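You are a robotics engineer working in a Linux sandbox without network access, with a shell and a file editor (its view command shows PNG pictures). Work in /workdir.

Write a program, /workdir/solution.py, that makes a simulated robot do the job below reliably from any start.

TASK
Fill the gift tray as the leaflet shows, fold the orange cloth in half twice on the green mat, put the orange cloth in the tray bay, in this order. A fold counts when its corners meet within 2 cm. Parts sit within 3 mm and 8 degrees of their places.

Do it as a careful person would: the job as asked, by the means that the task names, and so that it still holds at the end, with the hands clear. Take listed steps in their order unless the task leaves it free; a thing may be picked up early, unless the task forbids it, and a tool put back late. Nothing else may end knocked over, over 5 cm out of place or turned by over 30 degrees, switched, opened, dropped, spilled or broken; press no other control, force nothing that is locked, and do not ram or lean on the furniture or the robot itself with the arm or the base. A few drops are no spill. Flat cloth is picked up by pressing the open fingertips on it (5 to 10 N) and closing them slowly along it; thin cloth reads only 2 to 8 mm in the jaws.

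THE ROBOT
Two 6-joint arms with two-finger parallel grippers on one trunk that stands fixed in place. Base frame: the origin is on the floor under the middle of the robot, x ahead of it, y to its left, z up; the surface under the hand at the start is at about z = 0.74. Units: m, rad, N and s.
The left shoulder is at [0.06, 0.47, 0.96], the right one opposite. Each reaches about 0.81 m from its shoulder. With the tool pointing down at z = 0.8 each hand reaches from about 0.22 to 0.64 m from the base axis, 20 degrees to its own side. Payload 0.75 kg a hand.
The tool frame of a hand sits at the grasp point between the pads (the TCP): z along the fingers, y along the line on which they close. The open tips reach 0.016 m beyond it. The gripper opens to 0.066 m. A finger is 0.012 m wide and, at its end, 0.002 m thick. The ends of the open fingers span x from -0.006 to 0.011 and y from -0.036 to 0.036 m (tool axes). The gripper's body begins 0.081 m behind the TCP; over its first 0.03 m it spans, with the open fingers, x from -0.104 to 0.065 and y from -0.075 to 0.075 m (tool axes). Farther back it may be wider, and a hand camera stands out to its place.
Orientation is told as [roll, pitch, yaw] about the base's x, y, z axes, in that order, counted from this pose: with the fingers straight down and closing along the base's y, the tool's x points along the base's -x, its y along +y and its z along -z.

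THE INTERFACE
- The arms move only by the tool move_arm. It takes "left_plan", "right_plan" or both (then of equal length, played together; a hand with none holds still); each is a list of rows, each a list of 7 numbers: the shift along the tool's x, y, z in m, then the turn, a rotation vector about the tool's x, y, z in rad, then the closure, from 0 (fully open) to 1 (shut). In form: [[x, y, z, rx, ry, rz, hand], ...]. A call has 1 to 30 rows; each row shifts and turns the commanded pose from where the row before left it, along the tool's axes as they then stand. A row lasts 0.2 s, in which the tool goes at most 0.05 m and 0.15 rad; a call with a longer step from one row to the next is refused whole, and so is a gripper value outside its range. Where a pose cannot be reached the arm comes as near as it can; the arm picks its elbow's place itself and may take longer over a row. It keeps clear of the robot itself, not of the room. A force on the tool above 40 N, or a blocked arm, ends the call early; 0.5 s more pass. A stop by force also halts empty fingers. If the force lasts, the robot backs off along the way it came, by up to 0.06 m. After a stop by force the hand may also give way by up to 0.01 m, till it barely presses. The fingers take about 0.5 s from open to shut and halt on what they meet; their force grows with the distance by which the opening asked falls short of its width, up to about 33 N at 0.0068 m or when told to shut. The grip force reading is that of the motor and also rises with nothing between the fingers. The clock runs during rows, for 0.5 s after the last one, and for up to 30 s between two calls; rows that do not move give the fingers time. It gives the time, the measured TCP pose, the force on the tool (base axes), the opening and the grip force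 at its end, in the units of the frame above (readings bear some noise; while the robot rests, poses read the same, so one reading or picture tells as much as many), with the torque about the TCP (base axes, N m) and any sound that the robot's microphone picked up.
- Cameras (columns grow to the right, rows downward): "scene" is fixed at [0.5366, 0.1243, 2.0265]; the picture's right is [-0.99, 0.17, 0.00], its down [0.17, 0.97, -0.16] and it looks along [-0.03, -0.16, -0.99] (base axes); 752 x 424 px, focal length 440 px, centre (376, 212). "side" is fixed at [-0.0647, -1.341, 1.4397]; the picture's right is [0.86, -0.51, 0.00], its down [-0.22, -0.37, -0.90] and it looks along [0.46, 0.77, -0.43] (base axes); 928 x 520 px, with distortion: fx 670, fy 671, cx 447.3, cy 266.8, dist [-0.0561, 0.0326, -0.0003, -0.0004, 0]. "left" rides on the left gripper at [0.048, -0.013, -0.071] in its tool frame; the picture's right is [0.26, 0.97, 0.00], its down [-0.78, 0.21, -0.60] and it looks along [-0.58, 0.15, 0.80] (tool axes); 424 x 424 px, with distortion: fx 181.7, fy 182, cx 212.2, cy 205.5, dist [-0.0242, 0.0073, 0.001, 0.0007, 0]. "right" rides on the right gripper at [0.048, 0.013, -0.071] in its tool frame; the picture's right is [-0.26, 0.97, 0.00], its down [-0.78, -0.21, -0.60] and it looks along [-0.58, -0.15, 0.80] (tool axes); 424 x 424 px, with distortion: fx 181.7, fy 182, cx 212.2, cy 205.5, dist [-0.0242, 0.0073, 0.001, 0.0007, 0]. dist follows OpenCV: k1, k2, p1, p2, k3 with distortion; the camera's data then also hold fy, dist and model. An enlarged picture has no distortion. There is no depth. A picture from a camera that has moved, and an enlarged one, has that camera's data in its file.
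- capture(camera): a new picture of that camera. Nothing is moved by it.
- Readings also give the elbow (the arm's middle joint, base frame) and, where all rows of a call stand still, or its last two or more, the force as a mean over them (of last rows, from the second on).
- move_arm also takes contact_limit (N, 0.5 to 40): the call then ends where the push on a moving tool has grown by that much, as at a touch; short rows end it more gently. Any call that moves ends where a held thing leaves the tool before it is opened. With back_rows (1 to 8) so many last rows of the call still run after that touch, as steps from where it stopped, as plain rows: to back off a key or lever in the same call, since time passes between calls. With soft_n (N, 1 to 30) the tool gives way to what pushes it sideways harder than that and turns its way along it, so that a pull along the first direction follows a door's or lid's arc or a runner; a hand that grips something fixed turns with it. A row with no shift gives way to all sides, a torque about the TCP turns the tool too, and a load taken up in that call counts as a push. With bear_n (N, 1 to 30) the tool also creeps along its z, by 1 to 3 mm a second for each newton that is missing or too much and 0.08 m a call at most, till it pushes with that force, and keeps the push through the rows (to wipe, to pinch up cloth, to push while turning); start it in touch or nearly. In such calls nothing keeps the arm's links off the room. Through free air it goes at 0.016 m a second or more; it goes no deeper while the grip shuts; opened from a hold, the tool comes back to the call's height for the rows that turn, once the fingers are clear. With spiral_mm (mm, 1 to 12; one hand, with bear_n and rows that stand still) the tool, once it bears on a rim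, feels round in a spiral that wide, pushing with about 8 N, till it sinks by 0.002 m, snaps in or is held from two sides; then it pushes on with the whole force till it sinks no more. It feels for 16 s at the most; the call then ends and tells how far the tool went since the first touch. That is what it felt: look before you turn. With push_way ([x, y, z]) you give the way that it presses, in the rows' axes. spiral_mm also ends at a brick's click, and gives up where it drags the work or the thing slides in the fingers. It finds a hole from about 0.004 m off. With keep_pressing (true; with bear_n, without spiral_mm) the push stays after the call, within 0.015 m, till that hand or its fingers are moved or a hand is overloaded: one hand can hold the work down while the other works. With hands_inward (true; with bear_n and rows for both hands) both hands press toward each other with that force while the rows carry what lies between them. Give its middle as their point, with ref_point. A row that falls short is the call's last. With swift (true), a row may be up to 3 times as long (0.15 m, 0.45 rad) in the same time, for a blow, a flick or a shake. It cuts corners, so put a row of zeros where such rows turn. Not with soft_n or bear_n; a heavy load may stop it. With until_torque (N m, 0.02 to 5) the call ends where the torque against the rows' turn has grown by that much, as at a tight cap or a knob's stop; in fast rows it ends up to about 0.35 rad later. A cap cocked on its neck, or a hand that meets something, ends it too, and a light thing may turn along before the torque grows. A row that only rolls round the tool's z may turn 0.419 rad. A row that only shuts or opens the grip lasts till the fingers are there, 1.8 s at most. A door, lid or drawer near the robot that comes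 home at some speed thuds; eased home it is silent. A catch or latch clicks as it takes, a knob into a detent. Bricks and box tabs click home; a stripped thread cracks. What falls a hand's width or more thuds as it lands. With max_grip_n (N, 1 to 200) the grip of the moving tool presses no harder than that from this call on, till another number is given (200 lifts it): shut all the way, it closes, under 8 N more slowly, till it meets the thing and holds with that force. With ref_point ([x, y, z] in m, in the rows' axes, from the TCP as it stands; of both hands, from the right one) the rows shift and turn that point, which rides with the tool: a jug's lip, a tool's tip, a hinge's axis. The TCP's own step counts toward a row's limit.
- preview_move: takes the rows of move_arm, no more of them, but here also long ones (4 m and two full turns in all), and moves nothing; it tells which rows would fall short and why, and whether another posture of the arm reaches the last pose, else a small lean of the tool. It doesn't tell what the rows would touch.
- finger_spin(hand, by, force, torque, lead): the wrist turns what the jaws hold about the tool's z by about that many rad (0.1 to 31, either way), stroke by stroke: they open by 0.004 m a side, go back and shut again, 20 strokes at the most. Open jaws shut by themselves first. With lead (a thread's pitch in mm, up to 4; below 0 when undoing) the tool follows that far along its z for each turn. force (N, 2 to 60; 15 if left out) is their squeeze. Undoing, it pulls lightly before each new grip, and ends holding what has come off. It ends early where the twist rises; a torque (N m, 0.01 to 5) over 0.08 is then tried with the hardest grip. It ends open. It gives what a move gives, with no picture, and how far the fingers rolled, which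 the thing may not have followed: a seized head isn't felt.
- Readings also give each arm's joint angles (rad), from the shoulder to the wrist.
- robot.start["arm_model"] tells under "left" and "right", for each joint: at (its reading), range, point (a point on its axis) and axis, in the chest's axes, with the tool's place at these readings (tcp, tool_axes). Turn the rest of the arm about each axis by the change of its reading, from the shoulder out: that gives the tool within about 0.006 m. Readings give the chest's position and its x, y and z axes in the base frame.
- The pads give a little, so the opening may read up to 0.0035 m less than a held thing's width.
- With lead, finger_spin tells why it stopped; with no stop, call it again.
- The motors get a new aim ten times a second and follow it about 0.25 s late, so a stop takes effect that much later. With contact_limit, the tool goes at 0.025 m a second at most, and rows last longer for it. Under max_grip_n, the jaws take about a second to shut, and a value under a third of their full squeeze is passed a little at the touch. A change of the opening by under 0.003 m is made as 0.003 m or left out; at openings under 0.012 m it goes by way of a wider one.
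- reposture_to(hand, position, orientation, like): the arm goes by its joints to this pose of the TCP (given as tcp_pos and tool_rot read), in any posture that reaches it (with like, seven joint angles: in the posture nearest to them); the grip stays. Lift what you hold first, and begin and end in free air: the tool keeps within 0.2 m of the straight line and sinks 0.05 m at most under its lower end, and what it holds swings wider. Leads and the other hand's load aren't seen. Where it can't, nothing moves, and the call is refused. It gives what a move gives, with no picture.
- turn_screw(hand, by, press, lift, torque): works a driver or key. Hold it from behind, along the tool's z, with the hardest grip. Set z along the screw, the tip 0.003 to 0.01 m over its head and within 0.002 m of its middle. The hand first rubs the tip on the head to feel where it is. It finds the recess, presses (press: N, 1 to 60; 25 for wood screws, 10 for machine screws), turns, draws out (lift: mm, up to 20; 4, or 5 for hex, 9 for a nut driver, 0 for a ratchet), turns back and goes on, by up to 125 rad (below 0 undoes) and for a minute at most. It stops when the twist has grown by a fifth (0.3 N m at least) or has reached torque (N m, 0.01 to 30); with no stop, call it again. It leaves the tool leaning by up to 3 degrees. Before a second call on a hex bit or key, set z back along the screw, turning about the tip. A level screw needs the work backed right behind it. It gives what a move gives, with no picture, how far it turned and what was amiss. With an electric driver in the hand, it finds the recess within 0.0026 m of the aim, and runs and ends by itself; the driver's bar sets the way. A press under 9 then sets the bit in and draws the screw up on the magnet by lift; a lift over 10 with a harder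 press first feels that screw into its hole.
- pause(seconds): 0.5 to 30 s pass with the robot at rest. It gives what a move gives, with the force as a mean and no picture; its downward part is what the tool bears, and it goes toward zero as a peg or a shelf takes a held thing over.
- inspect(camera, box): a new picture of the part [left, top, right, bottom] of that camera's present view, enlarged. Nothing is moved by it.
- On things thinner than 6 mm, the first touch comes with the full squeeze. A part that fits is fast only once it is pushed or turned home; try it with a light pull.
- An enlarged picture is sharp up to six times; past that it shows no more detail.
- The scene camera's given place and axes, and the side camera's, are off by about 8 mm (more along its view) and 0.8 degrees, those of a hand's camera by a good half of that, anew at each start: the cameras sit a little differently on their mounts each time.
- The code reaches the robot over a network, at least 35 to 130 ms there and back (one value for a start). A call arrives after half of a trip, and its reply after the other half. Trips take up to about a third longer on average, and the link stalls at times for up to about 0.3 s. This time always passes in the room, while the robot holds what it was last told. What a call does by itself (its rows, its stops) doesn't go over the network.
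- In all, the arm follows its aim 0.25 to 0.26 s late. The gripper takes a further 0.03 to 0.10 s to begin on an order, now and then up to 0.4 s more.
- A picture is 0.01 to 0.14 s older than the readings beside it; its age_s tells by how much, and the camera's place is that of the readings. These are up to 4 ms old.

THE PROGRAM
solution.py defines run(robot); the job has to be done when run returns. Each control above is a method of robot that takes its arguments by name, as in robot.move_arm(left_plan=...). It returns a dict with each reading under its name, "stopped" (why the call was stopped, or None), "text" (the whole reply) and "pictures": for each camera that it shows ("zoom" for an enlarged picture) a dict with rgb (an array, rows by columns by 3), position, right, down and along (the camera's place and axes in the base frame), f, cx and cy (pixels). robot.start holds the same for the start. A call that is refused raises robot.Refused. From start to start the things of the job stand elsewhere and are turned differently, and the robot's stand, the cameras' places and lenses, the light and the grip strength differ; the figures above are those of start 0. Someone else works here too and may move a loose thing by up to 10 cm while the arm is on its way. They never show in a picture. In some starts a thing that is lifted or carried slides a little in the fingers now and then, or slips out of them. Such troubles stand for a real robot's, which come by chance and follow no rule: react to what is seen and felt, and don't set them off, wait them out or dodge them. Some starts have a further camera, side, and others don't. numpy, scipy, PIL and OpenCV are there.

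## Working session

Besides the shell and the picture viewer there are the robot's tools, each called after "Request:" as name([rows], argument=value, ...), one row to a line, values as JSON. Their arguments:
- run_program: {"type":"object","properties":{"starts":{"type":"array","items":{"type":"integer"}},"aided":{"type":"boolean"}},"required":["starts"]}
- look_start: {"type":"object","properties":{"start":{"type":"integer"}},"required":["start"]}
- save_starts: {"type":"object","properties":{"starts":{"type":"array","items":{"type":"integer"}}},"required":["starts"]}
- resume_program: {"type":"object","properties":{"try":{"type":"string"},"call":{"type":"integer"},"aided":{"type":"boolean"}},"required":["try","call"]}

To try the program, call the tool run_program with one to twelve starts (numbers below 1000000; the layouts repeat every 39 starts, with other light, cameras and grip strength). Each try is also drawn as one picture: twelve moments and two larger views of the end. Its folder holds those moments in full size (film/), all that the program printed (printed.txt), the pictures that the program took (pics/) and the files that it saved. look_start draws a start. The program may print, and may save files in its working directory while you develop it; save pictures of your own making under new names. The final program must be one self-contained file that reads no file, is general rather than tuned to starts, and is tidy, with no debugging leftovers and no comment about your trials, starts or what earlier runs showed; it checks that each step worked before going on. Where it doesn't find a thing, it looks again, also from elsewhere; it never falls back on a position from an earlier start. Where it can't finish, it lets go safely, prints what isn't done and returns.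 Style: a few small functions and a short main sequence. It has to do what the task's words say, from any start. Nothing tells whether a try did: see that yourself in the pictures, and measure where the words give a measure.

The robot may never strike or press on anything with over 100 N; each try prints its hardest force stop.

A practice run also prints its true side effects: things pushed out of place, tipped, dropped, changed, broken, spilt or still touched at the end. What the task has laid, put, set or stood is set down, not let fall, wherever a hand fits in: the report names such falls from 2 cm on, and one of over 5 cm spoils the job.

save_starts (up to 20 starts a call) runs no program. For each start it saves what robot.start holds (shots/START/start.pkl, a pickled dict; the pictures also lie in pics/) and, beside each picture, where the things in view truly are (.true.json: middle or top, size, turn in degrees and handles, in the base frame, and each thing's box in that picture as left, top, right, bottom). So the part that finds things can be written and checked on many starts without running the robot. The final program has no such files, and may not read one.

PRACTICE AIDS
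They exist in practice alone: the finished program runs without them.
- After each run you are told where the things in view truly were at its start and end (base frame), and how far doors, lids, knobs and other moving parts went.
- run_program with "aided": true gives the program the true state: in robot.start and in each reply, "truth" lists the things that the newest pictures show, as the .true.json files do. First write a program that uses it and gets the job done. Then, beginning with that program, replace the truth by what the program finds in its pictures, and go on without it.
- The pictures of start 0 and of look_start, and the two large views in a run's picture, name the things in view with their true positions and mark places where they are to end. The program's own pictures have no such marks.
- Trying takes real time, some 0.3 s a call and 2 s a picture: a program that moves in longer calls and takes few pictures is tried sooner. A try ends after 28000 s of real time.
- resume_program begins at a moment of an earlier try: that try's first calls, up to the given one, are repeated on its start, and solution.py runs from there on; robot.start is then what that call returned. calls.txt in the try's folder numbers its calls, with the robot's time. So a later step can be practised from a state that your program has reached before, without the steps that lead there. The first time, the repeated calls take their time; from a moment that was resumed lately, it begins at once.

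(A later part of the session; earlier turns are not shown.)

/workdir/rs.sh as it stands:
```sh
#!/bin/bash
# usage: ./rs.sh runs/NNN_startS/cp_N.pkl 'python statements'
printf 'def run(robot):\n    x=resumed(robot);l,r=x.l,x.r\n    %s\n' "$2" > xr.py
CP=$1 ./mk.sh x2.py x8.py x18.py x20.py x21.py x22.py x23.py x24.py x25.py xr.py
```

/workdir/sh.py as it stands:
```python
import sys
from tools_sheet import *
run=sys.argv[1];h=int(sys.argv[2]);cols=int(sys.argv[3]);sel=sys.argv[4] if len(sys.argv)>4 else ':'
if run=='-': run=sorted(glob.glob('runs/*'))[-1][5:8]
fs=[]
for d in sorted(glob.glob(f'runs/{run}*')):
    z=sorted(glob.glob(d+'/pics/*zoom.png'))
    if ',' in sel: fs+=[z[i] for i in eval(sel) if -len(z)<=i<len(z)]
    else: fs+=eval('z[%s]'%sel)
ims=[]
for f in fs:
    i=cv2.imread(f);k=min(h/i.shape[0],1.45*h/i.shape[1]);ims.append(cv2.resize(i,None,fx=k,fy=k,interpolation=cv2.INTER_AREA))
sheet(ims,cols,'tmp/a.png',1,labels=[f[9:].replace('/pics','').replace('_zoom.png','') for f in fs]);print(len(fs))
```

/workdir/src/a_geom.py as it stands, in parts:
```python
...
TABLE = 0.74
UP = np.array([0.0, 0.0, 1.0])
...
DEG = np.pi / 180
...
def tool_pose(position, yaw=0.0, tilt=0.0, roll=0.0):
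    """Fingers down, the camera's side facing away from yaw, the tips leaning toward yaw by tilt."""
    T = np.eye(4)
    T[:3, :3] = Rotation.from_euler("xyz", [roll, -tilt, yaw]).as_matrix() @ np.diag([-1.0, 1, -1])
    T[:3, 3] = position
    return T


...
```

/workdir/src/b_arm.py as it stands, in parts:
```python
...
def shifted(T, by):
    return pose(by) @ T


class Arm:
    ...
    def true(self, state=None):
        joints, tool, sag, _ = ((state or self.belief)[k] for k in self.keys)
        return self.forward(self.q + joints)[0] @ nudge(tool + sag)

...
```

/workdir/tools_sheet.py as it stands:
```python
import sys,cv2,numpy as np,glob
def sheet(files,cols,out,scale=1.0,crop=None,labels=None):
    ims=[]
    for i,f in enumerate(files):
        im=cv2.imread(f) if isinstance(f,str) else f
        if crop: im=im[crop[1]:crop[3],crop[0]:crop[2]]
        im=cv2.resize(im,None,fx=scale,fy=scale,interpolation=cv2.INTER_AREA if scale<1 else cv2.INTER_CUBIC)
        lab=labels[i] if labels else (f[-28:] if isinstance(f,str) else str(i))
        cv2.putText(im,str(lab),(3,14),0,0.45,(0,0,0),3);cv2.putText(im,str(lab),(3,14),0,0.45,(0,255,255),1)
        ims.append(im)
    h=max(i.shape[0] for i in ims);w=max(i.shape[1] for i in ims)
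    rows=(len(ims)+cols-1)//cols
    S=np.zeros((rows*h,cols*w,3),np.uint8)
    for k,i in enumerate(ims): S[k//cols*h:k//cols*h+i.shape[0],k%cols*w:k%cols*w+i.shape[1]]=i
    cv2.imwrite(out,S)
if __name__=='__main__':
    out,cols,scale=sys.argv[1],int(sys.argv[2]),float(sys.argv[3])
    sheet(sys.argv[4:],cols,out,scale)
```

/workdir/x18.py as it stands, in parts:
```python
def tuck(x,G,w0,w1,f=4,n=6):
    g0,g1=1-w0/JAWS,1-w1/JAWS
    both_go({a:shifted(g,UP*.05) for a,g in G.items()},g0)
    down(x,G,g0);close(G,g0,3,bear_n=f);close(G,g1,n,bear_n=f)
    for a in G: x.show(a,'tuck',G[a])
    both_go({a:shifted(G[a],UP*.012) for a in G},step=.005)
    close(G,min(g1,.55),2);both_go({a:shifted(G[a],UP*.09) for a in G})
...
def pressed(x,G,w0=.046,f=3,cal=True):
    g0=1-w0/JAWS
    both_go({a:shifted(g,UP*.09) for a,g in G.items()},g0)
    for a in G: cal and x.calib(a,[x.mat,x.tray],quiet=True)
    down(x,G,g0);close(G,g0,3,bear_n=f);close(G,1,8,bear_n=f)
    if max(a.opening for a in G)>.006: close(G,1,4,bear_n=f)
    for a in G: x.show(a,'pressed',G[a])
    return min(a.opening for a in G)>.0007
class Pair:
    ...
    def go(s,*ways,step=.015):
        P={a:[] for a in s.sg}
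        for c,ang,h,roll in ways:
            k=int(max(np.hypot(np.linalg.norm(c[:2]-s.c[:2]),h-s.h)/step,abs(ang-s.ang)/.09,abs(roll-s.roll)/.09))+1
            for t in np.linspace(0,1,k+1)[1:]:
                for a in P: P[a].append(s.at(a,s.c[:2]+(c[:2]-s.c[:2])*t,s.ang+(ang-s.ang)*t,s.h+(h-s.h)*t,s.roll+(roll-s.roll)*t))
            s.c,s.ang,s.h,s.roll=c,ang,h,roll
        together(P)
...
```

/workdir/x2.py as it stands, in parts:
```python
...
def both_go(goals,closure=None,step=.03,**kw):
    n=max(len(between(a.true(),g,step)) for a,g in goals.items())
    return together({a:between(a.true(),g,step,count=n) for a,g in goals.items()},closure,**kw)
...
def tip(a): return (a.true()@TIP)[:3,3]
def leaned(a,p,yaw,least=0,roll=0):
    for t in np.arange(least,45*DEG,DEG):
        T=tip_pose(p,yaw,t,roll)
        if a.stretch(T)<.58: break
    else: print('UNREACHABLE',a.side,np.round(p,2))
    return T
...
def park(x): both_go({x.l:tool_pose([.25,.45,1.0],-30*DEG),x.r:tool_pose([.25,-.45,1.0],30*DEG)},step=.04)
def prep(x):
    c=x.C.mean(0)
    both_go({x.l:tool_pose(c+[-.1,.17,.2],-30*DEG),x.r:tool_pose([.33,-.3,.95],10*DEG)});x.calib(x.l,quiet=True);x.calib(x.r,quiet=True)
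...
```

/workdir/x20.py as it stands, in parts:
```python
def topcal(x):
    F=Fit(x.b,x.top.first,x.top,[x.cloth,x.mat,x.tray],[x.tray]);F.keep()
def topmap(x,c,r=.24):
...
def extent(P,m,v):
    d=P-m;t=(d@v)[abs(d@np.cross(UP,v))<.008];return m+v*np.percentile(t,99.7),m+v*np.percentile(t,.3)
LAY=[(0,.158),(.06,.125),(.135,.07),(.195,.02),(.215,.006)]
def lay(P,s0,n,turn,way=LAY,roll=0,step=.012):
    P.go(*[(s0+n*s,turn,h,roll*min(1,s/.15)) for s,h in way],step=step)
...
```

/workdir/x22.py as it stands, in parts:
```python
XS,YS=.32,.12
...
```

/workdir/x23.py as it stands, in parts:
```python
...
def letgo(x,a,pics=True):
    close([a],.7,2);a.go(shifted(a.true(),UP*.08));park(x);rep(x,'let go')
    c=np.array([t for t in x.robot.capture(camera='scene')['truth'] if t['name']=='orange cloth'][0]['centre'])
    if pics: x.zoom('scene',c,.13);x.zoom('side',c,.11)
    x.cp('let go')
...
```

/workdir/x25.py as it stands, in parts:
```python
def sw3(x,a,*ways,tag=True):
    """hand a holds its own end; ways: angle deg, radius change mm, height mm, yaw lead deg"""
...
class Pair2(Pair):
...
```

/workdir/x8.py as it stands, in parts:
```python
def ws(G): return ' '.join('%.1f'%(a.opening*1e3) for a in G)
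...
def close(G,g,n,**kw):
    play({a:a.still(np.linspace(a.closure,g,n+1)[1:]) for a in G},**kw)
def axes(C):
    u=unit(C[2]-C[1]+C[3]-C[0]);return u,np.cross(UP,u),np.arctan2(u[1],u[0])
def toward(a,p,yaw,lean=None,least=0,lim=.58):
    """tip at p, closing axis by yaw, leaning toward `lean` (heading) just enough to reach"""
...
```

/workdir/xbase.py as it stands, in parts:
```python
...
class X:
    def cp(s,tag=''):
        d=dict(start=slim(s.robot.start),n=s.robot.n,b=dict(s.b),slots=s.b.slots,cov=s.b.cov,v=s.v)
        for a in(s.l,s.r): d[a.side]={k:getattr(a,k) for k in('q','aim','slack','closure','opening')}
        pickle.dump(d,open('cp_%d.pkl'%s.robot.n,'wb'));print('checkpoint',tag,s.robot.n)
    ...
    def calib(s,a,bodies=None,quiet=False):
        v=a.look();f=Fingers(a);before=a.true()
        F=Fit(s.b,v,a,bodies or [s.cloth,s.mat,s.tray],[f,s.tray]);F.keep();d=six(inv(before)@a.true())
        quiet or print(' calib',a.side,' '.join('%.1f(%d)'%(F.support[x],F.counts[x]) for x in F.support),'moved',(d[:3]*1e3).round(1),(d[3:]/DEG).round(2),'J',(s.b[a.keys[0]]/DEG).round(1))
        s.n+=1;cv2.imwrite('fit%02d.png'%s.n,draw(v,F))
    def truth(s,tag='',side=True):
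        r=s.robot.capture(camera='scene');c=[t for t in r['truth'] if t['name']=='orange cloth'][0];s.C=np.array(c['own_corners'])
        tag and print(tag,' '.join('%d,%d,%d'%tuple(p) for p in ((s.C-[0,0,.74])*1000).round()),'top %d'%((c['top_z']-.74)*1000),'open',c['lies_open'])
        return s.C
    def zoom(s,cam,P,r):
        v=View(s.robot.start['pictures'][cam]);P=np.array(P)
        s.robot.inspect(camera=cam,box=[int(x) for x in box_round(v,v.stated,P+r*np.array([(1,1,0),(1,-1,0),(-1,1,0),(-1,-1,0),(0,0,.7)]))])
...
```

Request:
run_program(starts=[30,20,27,15], aided=true)

```text
start 30: the program ran to its end; ended at 74 s after 43 calls; force stops 0; side effects: none; picture: runs/048_start30/film.png
truly, at the start (base frame, m): incense stand middle [0.526, -0.207, 0.757], turned -169.0 degrees; blue powder jar middle [0.605, -0.418, 0.765], turned 145.0 degrees; brass bell middle [0.572, -0.301, 0.779], turned 139.0 degrees; green powder jar middle [0.358, -0.265, 0.765], turned -14.0 degrees; brass candlestick middle [0.279, -0.298, 0.763], turned -128.0 degrees; white candle middle [0.461, -0.225, 0.765], turned -2.0 degrees; stubby incense stick middle [0.427, -0.302, 0.758], turned 3.0 degrees; orange cloth middle [0.439, 0.009, 0.742], its own corners [[0.257, 0.16, 0.74], [0.282, -0.168, 0.74], [0.621, -0.144, 0.74], [0.596, 0.185, 0.74]], 100% lying open; green mat top [0.547, -0.18, 0.74], turned -90.0 degrees; tray bay top [0.365, -0.485, 0.745], turned -90.0 degrees; red-lined gift tray middle [0.396, -0.485, 0.752], turned -90.0 degrees; leaflet middle [0.768, -0.468, 0.873], turned -82.0 degrees
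truly, at the end (base frame, m): incense stand middle [0.526, -0.207, 0.757], turned -169.0 degrees; blue powder jar middle [0.605, -0.418, 0.765], turned 145.0 degrees; brass bell middle [0.572, -0.301, 0.779], turned 139.0 degrees; green powder jar middle [0.358, -0.265, 0.765], turned -14.0 degrees; brass candlestick middle [0.279, -0.298, 0.763], turned -128.0 degrees; white candle middle [0.461, -0.225, 0.765], turned -2.0 degrees; stubby incense stick middle [0.427, -0.302, 0.758], turned 3.0 degrees; orange cloth middle [0.377, 0.034, 0.747], its own corners [[0.458, -0.026, 0.744], [0.452, -0.039, 0.74], [0.448, -0.059, 0.74], [0.457, -0.014, 0.75]], 23% lying open; green mat top [0.547, -0.18, 0.74], turned -90.0 degrees; tray bay top [0.365, -0.485, 0.745], turned -90.0 degrees; floor fan vanes middle [0.447, 0.684, 0.99], turned to 0.0 degrees (shut 0.0, open 180.0); red-lined gift tray middle [0.396, -0.485, 0.752], turned -90.0 degrees
truly, parts that move: floor fan vanes turns from 0 (shut) to 180 (open) degrees: 0 at the start, 0 to 0 on the way, 0 at the end
tuck l t=15 miss [-0.  -3.4  0.8] [-0.4 -0.5 -0.3] Fz 7.0 w 0.0069 0.0 
pressed l t=38 miss [0.5 1.2 0.3] [ 0.1 -0.1  0.1] Fz 6.9 w 0.0015 33.0 
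pressed r t=38 miss [ 0.   1.9 -0.9] [ 0.4  0.2 -0.1] Fz 4.9 w 0.0015 32.9 
FOLD1 (-4,-6,1) (-2,15,0)
checkpoint fold1 31
(90, 0, 40, 0) bottom 455,-36 (0,18,0) (32,-277,16) (34,-283,18) max 303
(180, 0, 8, 0) bottom 452,-38 (-3,20,0) (3,-28,13) (5,-11,5) max 50
let go bottom 452,-39 (-4,20,0) (5,-25,10) (6,-13,4) max 47
checkpoint let go 43

start 20: the program ran to its end; ended at 73 s after 43 calls; force stops 0; side effects: none; picture: runs/048_start20/film.png
truly, at the start (base frame, m): incense stand middle [0.441, -0.216, 0.757], turned 123.0 degrees; blue powder jar middle [0.556, -0.294, 0.765], turned 106.0 degrees; brass bell middle [0.447, -0.288, 0.779], turned -110.0 degrees; green powder jar middle [0.585, -0.22, 0.765], turned -39.0 degrees; brass candlestick middle [0.362, -0.216, 0.763], turned 79.0 degrees; white candle middle [0.36, -0.303, 0.765], turned -97.0 degrees; stubby incense stick middle [0.3, -0.198, 0.758], turned -62.0 degrees; orange cloth middle [0.436, 0.045, 0.742], its own corners [[0.227, 0.156, 0.74], [0.318, -0.161, 0.74], [0.645, -0.068, 0.74], [0.554, 0.25, 0.74]], 100% lying open; green mat top [0.547, -0.18, 0.74], turned -90.0 degrees; tray bay top [0.365, -0.485, 0.745], turned -90.0 degrees; red-lined gift tray middle [0.396, -0.485, 0.752], turned -90.0 degrees
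truly, at the end (base frame, m): incense stand middle [0.441, -0.216, 0.757], turned 123.0 degrees; blue powder jar middle [0.556, -0.294, 0.765], turned 106.0 degrees; brass bell middle [0.447, -0.288, 0.779], turned -110.0 degrees; green powder jar middle [0.585, -0.22, 0.765], turned -39.0 degrees; brass candlestick middle [0.362, -0.216, 0.763], turned 79.0 degrees; white candle middle [0.36, -0.303, 0.765], turned -97.0 degrees; stubby incense stick middle [0.3, -0.198, 0.758], turned -62.0 degrees; orange cloth middle [0.38, 0.031, 0.749], its own corners [[0.463, -0.027, 0.74], [0.438, -0.041, 0.74], [0.448, -0.062, 0.74], [0.462, -0.012, 0.74]], 24% lying open; green mat top [0.547, -0.18, 0.74], turned -90.0 degrees; tray bay top [0.365, -0.485, 0.745], turned -90.0 degrees; red-lined gift tray middle [0.396, -0.485, 0.752], turned -90.0 degrees; floor fan vanes middle [0.447, 0.684, 0.99], turned to 0.0 degrees (shut 0.0, open 180.0)
truly, parts that move: floor fan vanes turns from 0 (shut) to 180 (open) degrees: 0 at the start, 0 to 0 on the way, 0 at the end
tuck l t=13 miss [2.  1.1 0.1] [-0.5 -0.4  0.4] Fz 5.7 w 0.0064 0.3 
pressed l t=41 miss [ 4.  -2.2 -0.3] [ 0.2  0.6 -0.1] Fz 6.4 w 0.0016 24.1 
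pressed r t=41 miss [1.  2.7 0.9] [ 0.4 -0.5 -0.1] Fz 6.0 w 0.0016 23.4 
FOLD1 (-9,-5,2) (-19,18,0)
checkpoint fold1 31
(90, 0, 40, 0) bottom 442,-38 (16,19,0) (48,-286,25) (49,-287,26) max 309
(180, 0, 8, 0) bottom 438,-41 (10,21,0) (24,-31,0) (26,-17,13) max 54
let go bottom 438,-41 (10,21,0) (24,-29,0) (25,-14,0) max 52
checkpoint let go 43

start 27: the program ran to its end; ended at 70 s after 43 calls; force stops 0; side effects: none; picture: runs/048_start27/film.png
truly, at the start (base frame, m): incense stand middle [0.525, -0.314, 0.757], turned -153.0 degrees; blue powder jar middle [0.499, -0.257, 0.765], turned -121.0 degrees; brass bell middle [0.665, -0.249, 0.779], turned 115.0 degrees; green powder jar middle [0.668, -0.36, 0.765], turned 100.0 degrees; brass candlestick middle [0.395, -0.237, 0.763], turned -125.0 degrees; white candle middle [0.453, -0.316, 0.765], turned 129.0 degrees; stubby incense stick middle [0.568, -0.272, 0.758], turned 13.0 degrees; orange cloth middle [0.486, 0.018, 0.742], its own corners [[0.305, 0.17, 0.74], [0.327, -0.158, 0.74], [0.667, -0.136, 0.74], [0.644, 0.193, 0.74]], 100% lying open; green mat top [0.597, -0.18, 0.74], turned -90.0 degrees; tray bay top [0.415, -0.485, 0.745], turned -90.0 degrees; red-lined gift tray middle [0.446, -0.485, 0.752], turned -90.0 degrees
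truly, at the end (base frame, m): incense stand middle [0.525, -0.314, 0.757], turned -153.0 degrees; blue powder jar middle [0.499, -0.257, 0.765], turned -121.0 degrees; brass bell middle [0.665, -0.249, 0.779], turned 115.0 degrees; green powder jar middle [0.668, -0.36, 0.765], turned 100.0 degrees; brass candlestick middle [0.395, -0.237, 0.763], turned -125.0 degrees; white candle middle [0.453, -0.316, 0.765], turned 129.0 degrees; stubby incense stick middle [0.568, -0.272, 0.758], turned 13.0 degrees; orange cloth middle [0.365, 0.033, 0.746], its own corners [[0.451, -0.037, 0.74], [0.41, -0.051, 0.74], [0.413, -0.07, 0.74], [0.453, -0.02, 0.74]], 24% lying open; green mat top [0.597, -0.18, 0.74], turned -90.0 degrees; tray bay top [0.415, -0.485, 0.745], turned -90.0 degrees; red-lined gift tray middle [0.446, -0.485, 0.752], turned -90.0 degrees; floor fan vanes middle [0.497, 0.684, 0.99], turned to 0.0 degrees (shut 0.0, open 180.0)
truly, parts that move: floor fan vanes turns from 0 (shut) to 180 (open) degrees: 0 at the start, 0 to 0 on the way, 0 at the end
tuck l t=14 miss [-1.9 -0.5  1.2] [-0.  -0.6  0.3] Fz 7.2 w 0.0079 0.1 
pressed l t=36 miss [-1.1 -0.3 -1. ] [ 0.5 -0.1  0.1] Fz 5.9 w 0.0017 32.8 
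pressed r t=36 miss [-1.   1.7 -1.3] [ 0.3 -0.5 -0.3] Fz 5.5 w 0.0017 33.2 
FOLD1 (-5,2,0) (-14,10,0)
checkpoint fold1 31
(90, 0, 40, 0) bottom 421,-44 (13,13,0) (61,-288,20) (66,-290,23) max 308
(180, 0, 8, 0) bottom 414,-49 (6,17,0) (44,-36,0) (39,-19,0) max 65
let go bottom 410,-51 (3,19,0) (43,-31,0) (41,-14,0) max 64
checkpoint let go 43

start 15: the program ran to its end; ended at 70 s after 43 calls; force stops 0; side effects: none; picture: runs/048_start15/film.png
truly, at the start (base frame, m): incense stand middle [0.546, -0.187, 0.757], turned 12.0 degrees; blue powder jar middle [0.389, -0.192, 0.765], turned -138.0 degrees; brass bell middle [0.647, -0.26, 0.779], turned -146.0 degrees; green powder jar middle [0.542, -0.258, 0.765], turned -66.0 degrees; brass candlestick middle [0.369, -0.274, 0.763], turned 18.0 degrees; white candle middle [0.29, -0.215, 0.765], turned 85.0 degrees; stubby incense stick middle [0.472, -0.289, 0.758], turned -131.0 degrees; orange cloth middle [0.448, 0.077, 0.742], its own corners [[0.265, 0.227, 0.74], [0.292, -0.102, 0.74], [0.631, -0.074, 0.74], [0.603, 0.255, 0.74]], 100% lying open; green mat top [0.597, -0.13, 0.74], turned -90.0 degrees; tray bay top [0.415, -0.435, 0.745], turned -90.0 degrees; red-lined gift tray middle [0.446, -0.435, 0.752], turned -90.0 degrees
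truly, at the end (base frame, m): incense stand middle [0.546, -0.187, 0.757], turned 12.0 degrees; blue powder jar middle [0.389, -0.192, 0.765], turned -138.0 degrees; brass bell middle [0.647, -0.26, 0.779], turned -146.0 degrees; green powder jar middle [0.542, -0.258, 0.765], turned -66.0 degrees; brass candlestick middle [0.369, -0.274, 0.763], turned 18.0 degrees; white candle middle [0.29, -0.215, 0.765], turned 85.0 degrees; stubby incense stick middle [0.472, -0.289, 0.758], turned -131.0 degrees; orange cloth middle [0.379, 0.034, 0.744], its own corners [[0.468, -0.036, 0.741], [0.442, -0.056, 0.74], [0.447, -0.058, 0.741], [0.461, -0.028, 0.741]], 24% lying open; green mat top [0.597, -0.13, 0.74], turned -90.0 degrees; tray bay top [0.415, -0.435, 0.745], turned -90.0 degrees; red-lined gift tray middle [0.446, -0.435, 0.752], turned -90.0 degrees; floor fan vanes middle [0.497, 0.735, 0.99], turned to 0.0 degrees (shut 0.0, open 180.0)
truly, parts that move: floor fan vanes turns from 0 (shut) to 180 (open) degrees: 0 at the start, 0 to 0 on the way, 0 at the end
tuck l t=14 miss [ 1.3  0.5 -0.1] [-0.3 -0.4 -0.3] Fz 6.2 w 0.0084 0.0 
pressed l t=39 miss [ 3.3 -2.  -0.8] [0.3 0.9 0.1] Fz 4.7 w 0.0019 3.6 
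pressed r t=39 miss [-0.4  1.6 -0.8] [ 0.3 -0.4  0.7] Fz 7.6 w 0.0019 4.0 
FOLD1 (-1,9,1) (-10,-3,1)
checkpoint fold1 31
(90, 0, 40, 0) bottom 445,-53 (9,-1,0) (35,-302,23) (48,-310,27) max 315
(180, 0, 8, 0) bottom 441,-56 (4,3,1) (16,-24,1) (23,-15,0) max 30
let go bottom 442,-56 (5,2,1) (19,-28,1) (26,-20,1) max 34
checkpoint let go 43
```

```bash
cd /workdir && python3 sh.py - 240 6 "-3:"
```

```text
12
```

View /workdir/tmp/a.png

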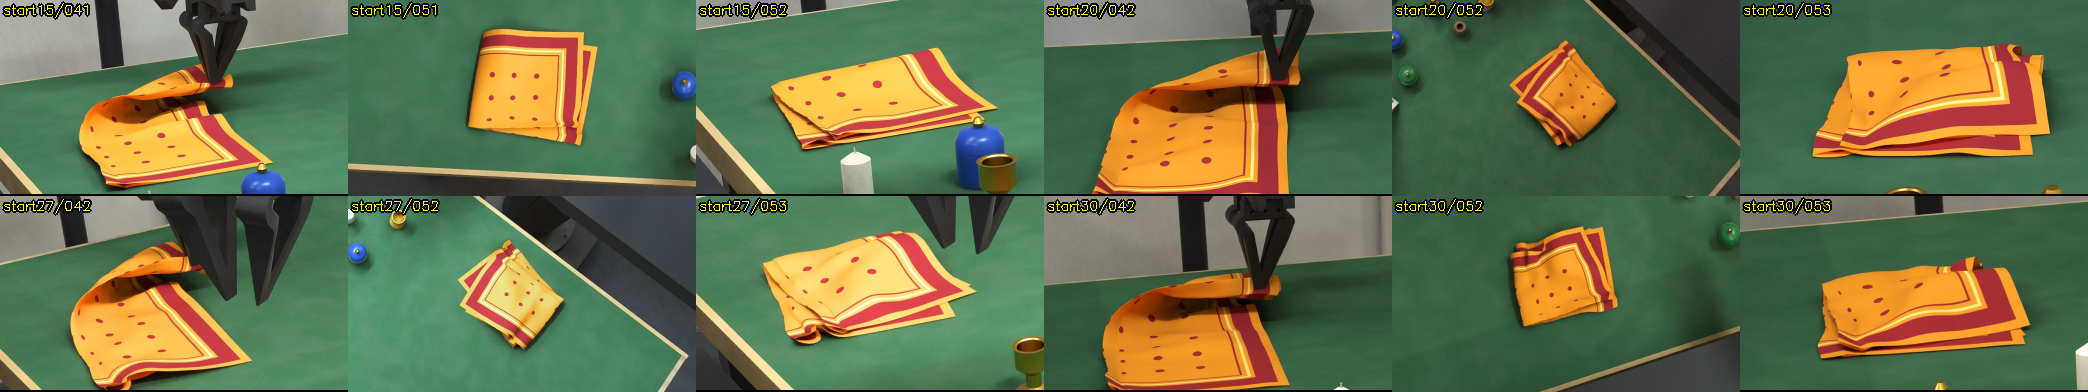

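```bash
cd /workdir && cat > x26.py <<'EOF'
def edges(x,tag):
    C=x.truth();L=lambda i,j:round(1e3*np.linalg.norm(C[i]-C[j]))
    print(tag,'bottom',L(0,1),'top',L(3,2),'left',((C[3]-C[0])*1e3).round(),'right',((C[2]-C[1])*1e3).round(),'hands %.0f'%(1e3*np.linalg.norm(tip(x.l)-tip(x.r))),'Fy',x.l.force[1],x.r.force[1],ws([x.l,x.r]))
def grip1(x,s=1):
    l,r=x.l,x.r;topcal(x);C=x.truth();u,v,yaw=axes(C);c=C.mean(0);c[2]=TABLE
    g=leaned(l,c+v*.02,yaw-90*DEG);l.go(shifted(g,UP*.09));x.calib(l,quiet=True)
    tuck(x,{l:g},.05,.008);park(x);C=x.truth();C[:,2]=TABLE;edges(x,'tucked')
    A,B=extent(topmap(x,c),C.mean(0),v)
    both_go({l:tool_pose([.3,.35,.95],yaw+s*45*DEG),r:tool_pose([.3,-.3,.95],yaw+s*45*DEG)})
    G={l:toward(l,A-v*.022,yaw+s*90*DEG,yaw-90*DEG),r:toward(r,B+v*.022,yaw+s*90*DEG,yaw+90*DEG)}
    pressed(x,G,.042,2);x.v['ins']=(A-tip(l))@v+(tip(r)-B)@v;edges(x,'pinched');x.cp('pinched')
def hang1(x,taut,ys,way=LAY,pic=False,s=1):
    P=Pair2(x);P.yaws={'left':s,'right':s};P.half=(.34-x.v['ins'])/2+taut
    turn=90*DEG;n=np.array([-1.,0,0]);s0=np.array([XS,ys,0])-n*way[-1][0]
    P.go((P.c,P.ang,.06,0),(P.c*.5+s0*.5,P.ang,.19,0),(s0,turn,.19,0),step=.025);edges(x,'hung %d'%(taut*1e3));pic and x.zoom('side',s0+UP*.82,.17)
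    lay(P,s0,n,turn,way);edges(x,'   laid');pic and x.zoom('side',[XS+.07,ys,TABLE],.17);x.v['ends']=[tip(x.l),tip(x.r)]
EOF
sed -i 's/x25.py xr.py/x25.py x26.py xr.py/' rs.sh
cat > xr.py <<'EOF'
def run(robot):
    x=X(robot);l,r=x.l,x.r;prep(x);grip1(x)
    for t in (.002,.007,.012,.018,.002): hang1(x,t,.1,pic=t in(.002,.012))
EOF
./mk.sh x2.py x8.py x18.py x20.py x21.py x22.py x23.py x24.py x25.py x26.py xr.py
```

```text
(no output)
```

Request:
run_program(starts=[30,20], aided=true)

```text
start 30: the program ran to its end; ended at 87 s after 53 calls; force stops 0; side effects: gift cloth is still touched; picture: runs/049_start30/film.png
truly, at the start (base frame, m): incense stand middle [0.526, -0.207, 0.757], turned -169.0 degrees; blue powder jar middle [0.605, -0.418, 0.765], turned 145.0 degrees; brass bell middle [0.572, -0.301, 0.779], turned 139.0 degrees; green powder jar middle [0.358, -0.265, 0.765], turned -14.0 degrees; brass candlestick middle [0.279, -0.298, 0.763], turned -128.0 degrees; white candle middle [0.461, -0.225, 0.765], turned -2.0 degrees; stubby incense stick middle [0.427, -0.302, 0.758], turned 3.0 degrees; orange cloth middle [0.439, 0.009, 0.742], its own corners [[0.257, 0.16, 0.74], [0.282, -0.168, 0.74], [0.621, -0.144, 0.74], [0.596, 0.185, 0.74]], 100% lying open; green mat top [0.547, -0.18, 0.74], turned -90.0 degrees; tray bay top [0.365, -0.485, 0.745], turned -90.0 degrees; red-lined gift tray middle [0.396, -0.485, 0.752], turned -90.0 degrees; leaflet middle [0.768, -0.468, 0.873], turned -82.0 degrees
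truly, at the end (base frame, m): incense stand middle [0.526, -0.207, 0.757], turned -169.0 degrees; blue powder jar middle [0.605, -0.418, 0.765], turned 145.0 degrees; brass bell middle [0.572, -0.301, 0.779], turned 139.0 degrees; green powder jar middle [0.358, -0.265, 0.765], turned -14.0 degrees; brass candlestick middle [0.279, -0.298, 0.763], turned -128.0 degrees; white candle middle [0.461, -0.225, 0.765], turned -2.0 degrees; stubby incense stick middle [0.427, -0.302, 0.758], turned 3.0 degrees; orange cloth middle [0.371, 0.101, 0.745], its own corners [[0.441, 0.264, 0.745], [0.445, -0.037, 0.74], [0.439, -0.066, 0.749], [0.446, 0.257, 0.746]], 34% lying open; green mat top [0.547, -0.18, 0.74], turned -90.0 degrees; tray bay top [0.365, -0.485, 0.745], turned -90.0 degrees; red-lined gift tray middle [0.396, -0.485, 0.752], turned -90.0 degrees
truly, parts that move: floor fan vanes turns from 0 (shut) to 180 (open) degrees: 0 at the start, 0 to 0 on the way, 0 at the end
tuck l t=14 miss [ 0.8 -6.7  0.7] [-0.7 -0.5  0.7] Fz 6.6 w 0.0069 1.6 
tucked bottom 312 top 325 left [335.  28.   0.] right [314.  14.   0.] hands 900 Fy -1.3 1.6 29.4 66.0
pressed l t=36 miss [-0.5  0.8 -0.2] [0.2 0.1 0.2] Fz 6.8 w 0.0015 32.8 
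pressed r t=36 miss [-0.4  1.8 -1. ] [ 0.5 -0.1  0.1] Fz 4.3 w 0.0018 33.0 
pinched bottom 339 top 339 left [279.  19.   0.] right [279.  19.   0.] hands 292 Fy 1.6 -2.0 1.5 1.8
checkpoint pinched 27
hung 2 bottom 312 top 333 left [33.  0. -3.] right [ 15. -21.  -2.] hands 300 Fy 4.9 -0.4 1.5 1.8
   laid bottom 315 top 335 left [6. 1. 1.] right [  4. -19.   0.] hands 299 Fy -2.2 10.8 1.5 1.8
hung 7 bottom 306 top 331 left [ 7.  3. -6.] right [ 11. -22.  -5.] hands 303 Fy 3.8 -8.5 1.5 1.8
   laid bottom 308 top 333 left [3. 2. 1.] right [  0. -23.   0.] hands 306 Fy -4.2 10.6 1.5 1.8
hung 12 bottom 294 top 327 left [10.  4.  0.] right [ 14. -29.   0.] hands 308 Fy 2.5 -7.7 1.5 1.8
   laid bottom 293 top 324 left [3. 0. 1.] right [  9. -31.   0.] hands 312 Fy -6.3 13.2 1.5 1.8
hung 18 bottom 290 top 319 left [ 2. -4. -5.] right [ 18. -33.   2.] hands 316 Fy 0.3 -6.0 1.5 1.8
   laid bottom 286 top 305 left [  6. -12.   1.] right [  4. -31.  -3.] hands 324 Fy -9.1 17.3 1.5 1.8
hung 2 bottom 294 top 319 left [ 6. -5. -4.] right [ 12. -30.   1.] hands 314 Fy 1.7 0.2 1.5 1.8
   laid bottom 301 top 323 left [ 6. -7.  4.] right [ -6. -29.   9.] hands 304 Fy -1.4 10.6 1.5 1.8

start 20: the program ran to its end; ended at 85 s after 53 calls; force stops 0; side effects: gift cloth is still touched; picture: runs/049_start20/film.png
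truly, at the start (base frame, m): incense stand middle [0.441, -0.216, 0.757], turned 123.0 degrees; blue powder jar middle [0.556, -0.294, 0.765], turned 106.0 degrees; brass bell middle [0.447, -0.288, 0.779], turned -110.0 degrees; green powder jar middle [0.585, -0.22, 0.765], turned -39.0 degrees; brass candlestick middle [0.362, -0.216, 0.763], turned 79.0 degrees; white candle middle [0.36, -0.303, 0.765], turned -97.0 degrees; stubby incense stick middle [0.3, -0.198, 0.758], turned -62.0 degrees; orange cloth middle [0.436, 0.045, 0.742], its own corners [[0.227, 0.156, 0.74], [0.318, -0.161, 0.74], [0.645, -0.068, 0.74], [0.554, 0.25, 0.74]], 100% lying open; green mat top [0.547, -0.18, 0.74], turned -90.0 degrees; tray bay top [0.365, -0.485, 0.745], turned -90.0 degrees; red-lined gift tray middle [0.396, -0.485, 0.752], turned -90.0 degrees
truly, at the end (base frame, m): incense stand middle [0.441, -0.216, 0.757], turned 123.0 degrees; blue powder jar middle [0.556, -0.294, 0.765], turned 106.0 degrees; brass bell middle [0.447, -0.288, 0.779], turned -110.0 degrees; green powder jar middle [0.585, -0.22, 0.765], turned -39.0 degrees; brass candlestick middle [0.362, -0.216, 0.763], turned 79.0 degrees; white candle middle [0.36, -0.303, 0.765], turned -97.0 degrees; stubby incense stick middle [0.3, -0.198, 0.758], turned -62.0 degrees; orange cloth middle [0.372, 0.098, 0.746], its own corners [[0.444, 0.261, 0.74], [0.429, -0.043, 0.756], [0.431, -0.075, 0.755], [0.452, 0.245, 0.75]], 35% lying open; green mat top [0.547, -0.18, 0.74], turned -90.0 degrees; tray bay top [0.365, -0.485, 0.745], turned -90.0 degrees
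truly, parts that move: floor fan vanes turns from 0 (shut) to 180 (open) degrees: 0 at the start, 0 to 0 on the way, 0 at the end
tuck l t=14 miss [ 0.1 -1.4  0.3] [-0.5 -0.4  0.9] Fz 6.8 w 0.0076 0.1 
tucked bottom 300 top 297 left [319.  87.   0.] right [321.  91.   0.] hands 899 Fy -1.6 0.8 29.6 66.0
pressed l t=36 miss [ 0.7 -0.7 -0.1] [ 0.1  0.4 -0. ] Fz 4.7 w 0.0016 23.7 
pressed r t=36 miss [0.7 0.8 1. ] [ 0.1 -0.1 -0.1] Fz 6.2 w 0.0016 13.7 
pinched bottom 339 top 340 left [263.  70.   0.] right [265.  70.   0.] hands 294 Fy 0.2 0.7 1.6 1.6
checkpoint pinched 27
hung 2 bottom 312 top 335 left [26.  3.  1.] right [ 19. -20.  -2.] hands 298 Fy 4.9 -8.6 1.6 1.6
   laid bottom 320 top 335 left [ 7. -2.  0.] right [  7. -17.  -6.] hands 295 Fy -0.3 10.7 1.6 1.6
hung 7 bottom 312 top 333 left [ 1.  2. -2.] right [  6. -19.  -6.] hands 301 Fy 2.7 -0.1 1.6 1.6
   laid bottom 316 top 327 left [ 3. -3.  0.] right [ 23. -16.  -6.] hands 304 Fy -2.4 11.1 1.6 1.6
hung 12 bottom 295 top 325 left [10. -1. -1.] right [ 22. -31.  -2.] hands 307 Fy 1.3 -6.9 1.6 1.6
   laid bottom 300 top 324 left [-4.  4. 28.] right [ 21. -20. -12.] hands 310 Fy -4.8 12.5 1.6 1.6
hung 18 bottom 293 top 319 left [28. -6.  2.] right [  0. -30.   3.] hands 313 Fy 0.4 2.5 1.6 1.6
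   laid bottom 288 top 325 left [-11.   2.  20.] right [  5. -34.  -1.] hands 321 Fy -6.8 14.6 1.6 1.6
hung 2 bottom 298 top 321 left [26. -8.  0.] right [  6. -30.  -6.] hands 310 Fy 2.0 4.0 1.6 1.6
   laid bottom 305 top 321 left [  7. -16.  10.] right [  2. -32.  -3.] hands 301 Fy -0.7 10.8 1.6 1.6
```

```bash
cd /workdir && python3 sh.py - 280 4 "1:5"
```

```text
8
```

View /workdir/tmp/a.png

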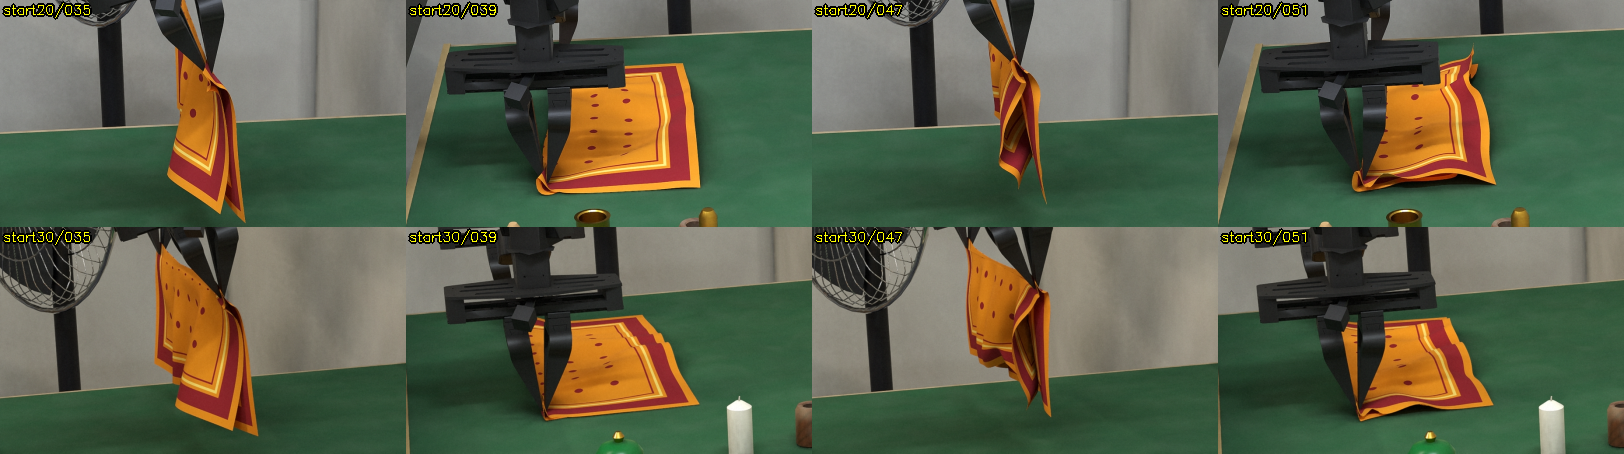

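```bash
cd /workdir && ./rs.sh runs/049_start30/cp_27.pkl 'for t in (-.004,-.007,-.002,-.004): hang1(x,t,.1,pic=t<-.005)'
```

```text
(no output)
```

Request:
resume_program(try="049_start30", call=27, aided=true)

```text
start 30: the program ran to its end; ended at 77 s after 18 calls; force stops 0; side effects: gift cloth is still touched; picture: runs/050_start30/film.png
truly, at the start (base frame, m): incense stand middle [0.526, -0.207, 0.757], turned -169.0 degrees; blue powder jar middle [0.605, -0.418, 0.765], turned 145.0 degrees; brass bell middle [0.572, -0.301, 0.779], turned 139.0 degrees; green powder jar middle [0.358, -0.265, 0.765], turned -14.0 degrees; brass candlestick middle [0.279, -0.298, 0.763], turned -128.0 degrees; white candle middle [0.461, -0.225, 0.765], turned -2.0 degrees; stubby incense stick middle [0.427, -0.302, 0.758], turned 3.0 degrees; orange cloth middle [0.439, 0.009, 0.742], its own corners [[0.257, 0.16, 0.74], [0.282, -0.168, 0.74], [0.621, -0.144, 0.74], [0.596, 0.185, 0.74]], 100% lying open; green mat top [0.547, -0.18, 0.74], turned -90.0 degrees; tray bay top [0.365, -0.485, 0.745], turned -90.0 degrees; red-lined gift tray middle [0.396, -0.485, 0.752], turned -90.0 degrees; leaflet middle [0.768, -0.468, 0.873], turned -82.0 degrees
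truly, at the end (base frame, m): incense stand middle [0.526, -0.207, 0.757], turned -169.0 degrees; blue powder jar middle [0.605, -0.418, 0.765], turned 145.0 degrees; brass bell middle [0.572, -0.301, 0.779], turned 139.0 degrees; green powder jar middle [0.358, -0.265, 0.765], turned -14.0 degrees; brass candlestick middle [0.279, -0.298, 0.763], turned -128.0 degrees; white candle middle [0.461, -0.225, 0.765], turned -2.0 degrees; stubby incense stick middle [0.427, -0.302, 0.758], turned 3.0 degrees; orange cloth middle [0.382, 0.097, 0.743], its own corners [[0.456, 0.265, 0.74], [0.451, -0.067, 0.74], [0.459, -0.075, 0.741], [0.462, 0.263, 0.74]], 43% lying open; green mat top [0.547, -0.18, 0.74], turned -90.0 degrees; tray bay top [0.365, -0.485, 0.745], turned -90.0 degrees
truly, parts that move: floor fan vanes turns from 0 (shut) to 180 (open) degrees: 0 at the start, 0 to 0 on the way, 0 at the end
hung -4 bottom 328 top 335 left [17.  1. -1.] right [40. -5.  1.] hands 293 Fy 6.0 -0.3 1.5 1.8
   laid bottom 339 top 339 left [ 5. -1.  0.] right [10. -1.  1.] hands 285 Fy -1.5 10.2 1.5 1.8
hung -7 bottom 329 top 335 left [ 0.  0. -3.] right [ 9. -6. -4.] hands 282 Fy 6.0 -2.1 1.5 1.8
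   laid bottom 338 top 338 left [ 6. -3.  0.] right [ 8. -3.  1.] hands 280 Fy -1.2 11.0 1.5 1.8
hung -2 bottom 324 top 333 left [ 7. -1. -2.] right [37. -9.  2.] hands 290 Fy 6.5 10.5 1.5 1.8
   laid bottom 331 top 338 left [ 7. -1.  0.] right [ 8. -8.  1.] hands 287 Fy -1.1 9.4 1.5 1.5
hung -4 bottom 328 top 331 left [ 6. -1. -2.] right [31. -4. -1.] hands 284 Fy 5.9 1.6 1.5 1.8
   laid bottom 332 top 338 left [ 6. -2.  0.] right [ 8. -8.  1.] hands 289 Fy -1.1 9.9 1.5 1.5
```

```bash
cd /workdir && ./rs.sh runs/049_start20/cp_27.pkl 'for t in (-.002,-.004,-.007,-.01): hang1(x,t,.1,pic=t==-.007)'
```

```text
(no output)
```

Request:
resume_program(try="049_start20", call=27, aided=true)

```text
start 20: the program ran to its end; ended at 75 s after 18 calls; force stops 0; side effects: gift cloth is still touched; picture: runs/051_start20/film.png
truly, at the start (base frame, m): incense stand middle [0.441, -0.216, 0.757], turned 123.0 degrees; blue powder jar middle [0.556, -0.294, 0.765], turned 106.0 degrees; brass bell middle [0.447, -0.288, 0.779], turned -110.0 degrees; green powder jar middle [0.585, -0.22, 0.765], turned -39.0 degrees; brass candlestick middle [0.362, -0.216, 0.763], turned 79.0 degrees; white candle middle [0.36, -0.303, 0.765], turned -97.0 degrees; stubby incense stick middle [0.3, -0.198, 0.758], turned -62.0 degrees; orange cloth middle [0.436, 0.045, 0.742], its own corners [[0.227, 0.156, 0.74], [0.318, -0.161, 0.74], [0.645, -0.068, 0.74], [0.554, 0.25, 0.74]], 100% lying open; green mat top [0.547, -0.18, 0.74], turned -90.0 degrees; tray bay top [0.365, -0.485, 0.745], turned -90.0 degrees; red-lined gift tray middle [0.396, -0.485, 0.752], turned -90.0 degrees
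truly, at the end (base frame, m): incense stand middle [0.441, -0.216, 0.757], turned 123.0 degrees; blue powder jar middle [0.556, -0.294, 0.765], turned 106.0 degrees; brass bell middle [0.447, -0.288, 0.779], turned -110.0 degrees; green powder jar middle [0.585, -0.22, 0.765], turned -39.0 degrees; brass candlestick middle [0.362, -0.216, 0.763], turned 79.0 degrees; white candle middle [0.36, -0.303, 0.765], turned -97.0 degrees; stubby incense stick middle [0.3, -0.198, 0.758], turned -62.0 degrees; orange cloth middle [0.387, 0.096, 0.747], its own corners [[0.452, 0.265, 0.74], [0.442, -0.068, 0.74], [0.449, -0.074, 0.741], [0.459, 0.258, 0.74]], 42% lying open; green mat top [0.547, -0.18, 0.74], turned -90.0 degrees; tray bay top [0.365, -0.485, 0.745], turned -90.0 degrees
truly, parts that move: floor fan vanes turns from 0 (shut) to 180 (open) degrees: 0 at the start, 0 to 0 on the way, 0 at the end
hung -2 bottom 325 top 337 left [ 9.  1. -3.] right [ 19. -11.  -6.] hands 295 Fy 6.4 14.5 1.6 1.6
   laid bottom 338 top 339 left [ 7. -2.  0.] right [ 9. -3.  1.] hands 283 Fy -0.9 10.8 1.6 1.6
hung -4 bottom 329 top 336 left [ 2.  0. -5.] right [-1. -7. -8.] hands 291 Fy 5.1 1.5 1.6 1.6
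   laid bottom 336 top 338 left [ 7. -4.  0.] right [ 8. -6.  1.] hands 280 Fy -1.5 10.7 1.6 1.6
hung -7 bottom 320 top 336 left [ 2.  0. -2.] right [ 28. -14.  -1.] hands 284 Fy 5.5 -6.2 1.6 1.6
   laid bottom 335 top 338 left [ 8. -4.  0.] right [ 8. -7.  1.] hands 275 Fy -0.7 10.4 1.6 1.6
hung -10 bottom 320 top 338 left [33.  1. -1.] right [ -3. -18.  -3.] hands 284 Fy 6.0 -10.7 1.6 1.6
   laid bottom 333 top 331 left [ 7. -7.  0.] right [ 6. -5.  1.] hands 260 Fy -1.1 11.6 1.6 1.6
```

```bash
cd /workdir && cat >> x26.py <<'EOF'
def away(x,a):
    close([a],.7,2);a.go(shifted(a.true(),UP*.08));a.go(tool_pose([.25,.45*(1 if a is x.l else -1),1.0],0),step=.04)
EOF
cat > xr.py <<'EOF'
def run(robot):
    x=X(robot);l,r=x.l,x.r;prep(x);grip1(x);hang1(x,-.003,YS);x.cp('laid')
    sw3(x,l,(18,0,40,0),(90,0,40,0));x.zoom('side',[.42,YS,.76],.13);sw3(x,l,(115,0,40,0),tag=False);away(x,r);sw3(x,l,(150,0,40,0));sw3(x,l,(162,0,35,0),(180,0,12,0));letgo(x,l)
EOF
sed -i "s/x.show(a,'tuck',G\[a\])/pass/; s/x.show(a,'pressed',G\[a\])/pass/" x18.py; sed -i "s/;edges(x,'tucked')//; s/edges(x,'hung %d'%(taut\*1e3));//" x26.py
./mk.sh x2.py x8.py x18.py x20.py x21.py x22.py x23.py x24.py x25.py x26.py xr.py
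```

```text
(no output)
```

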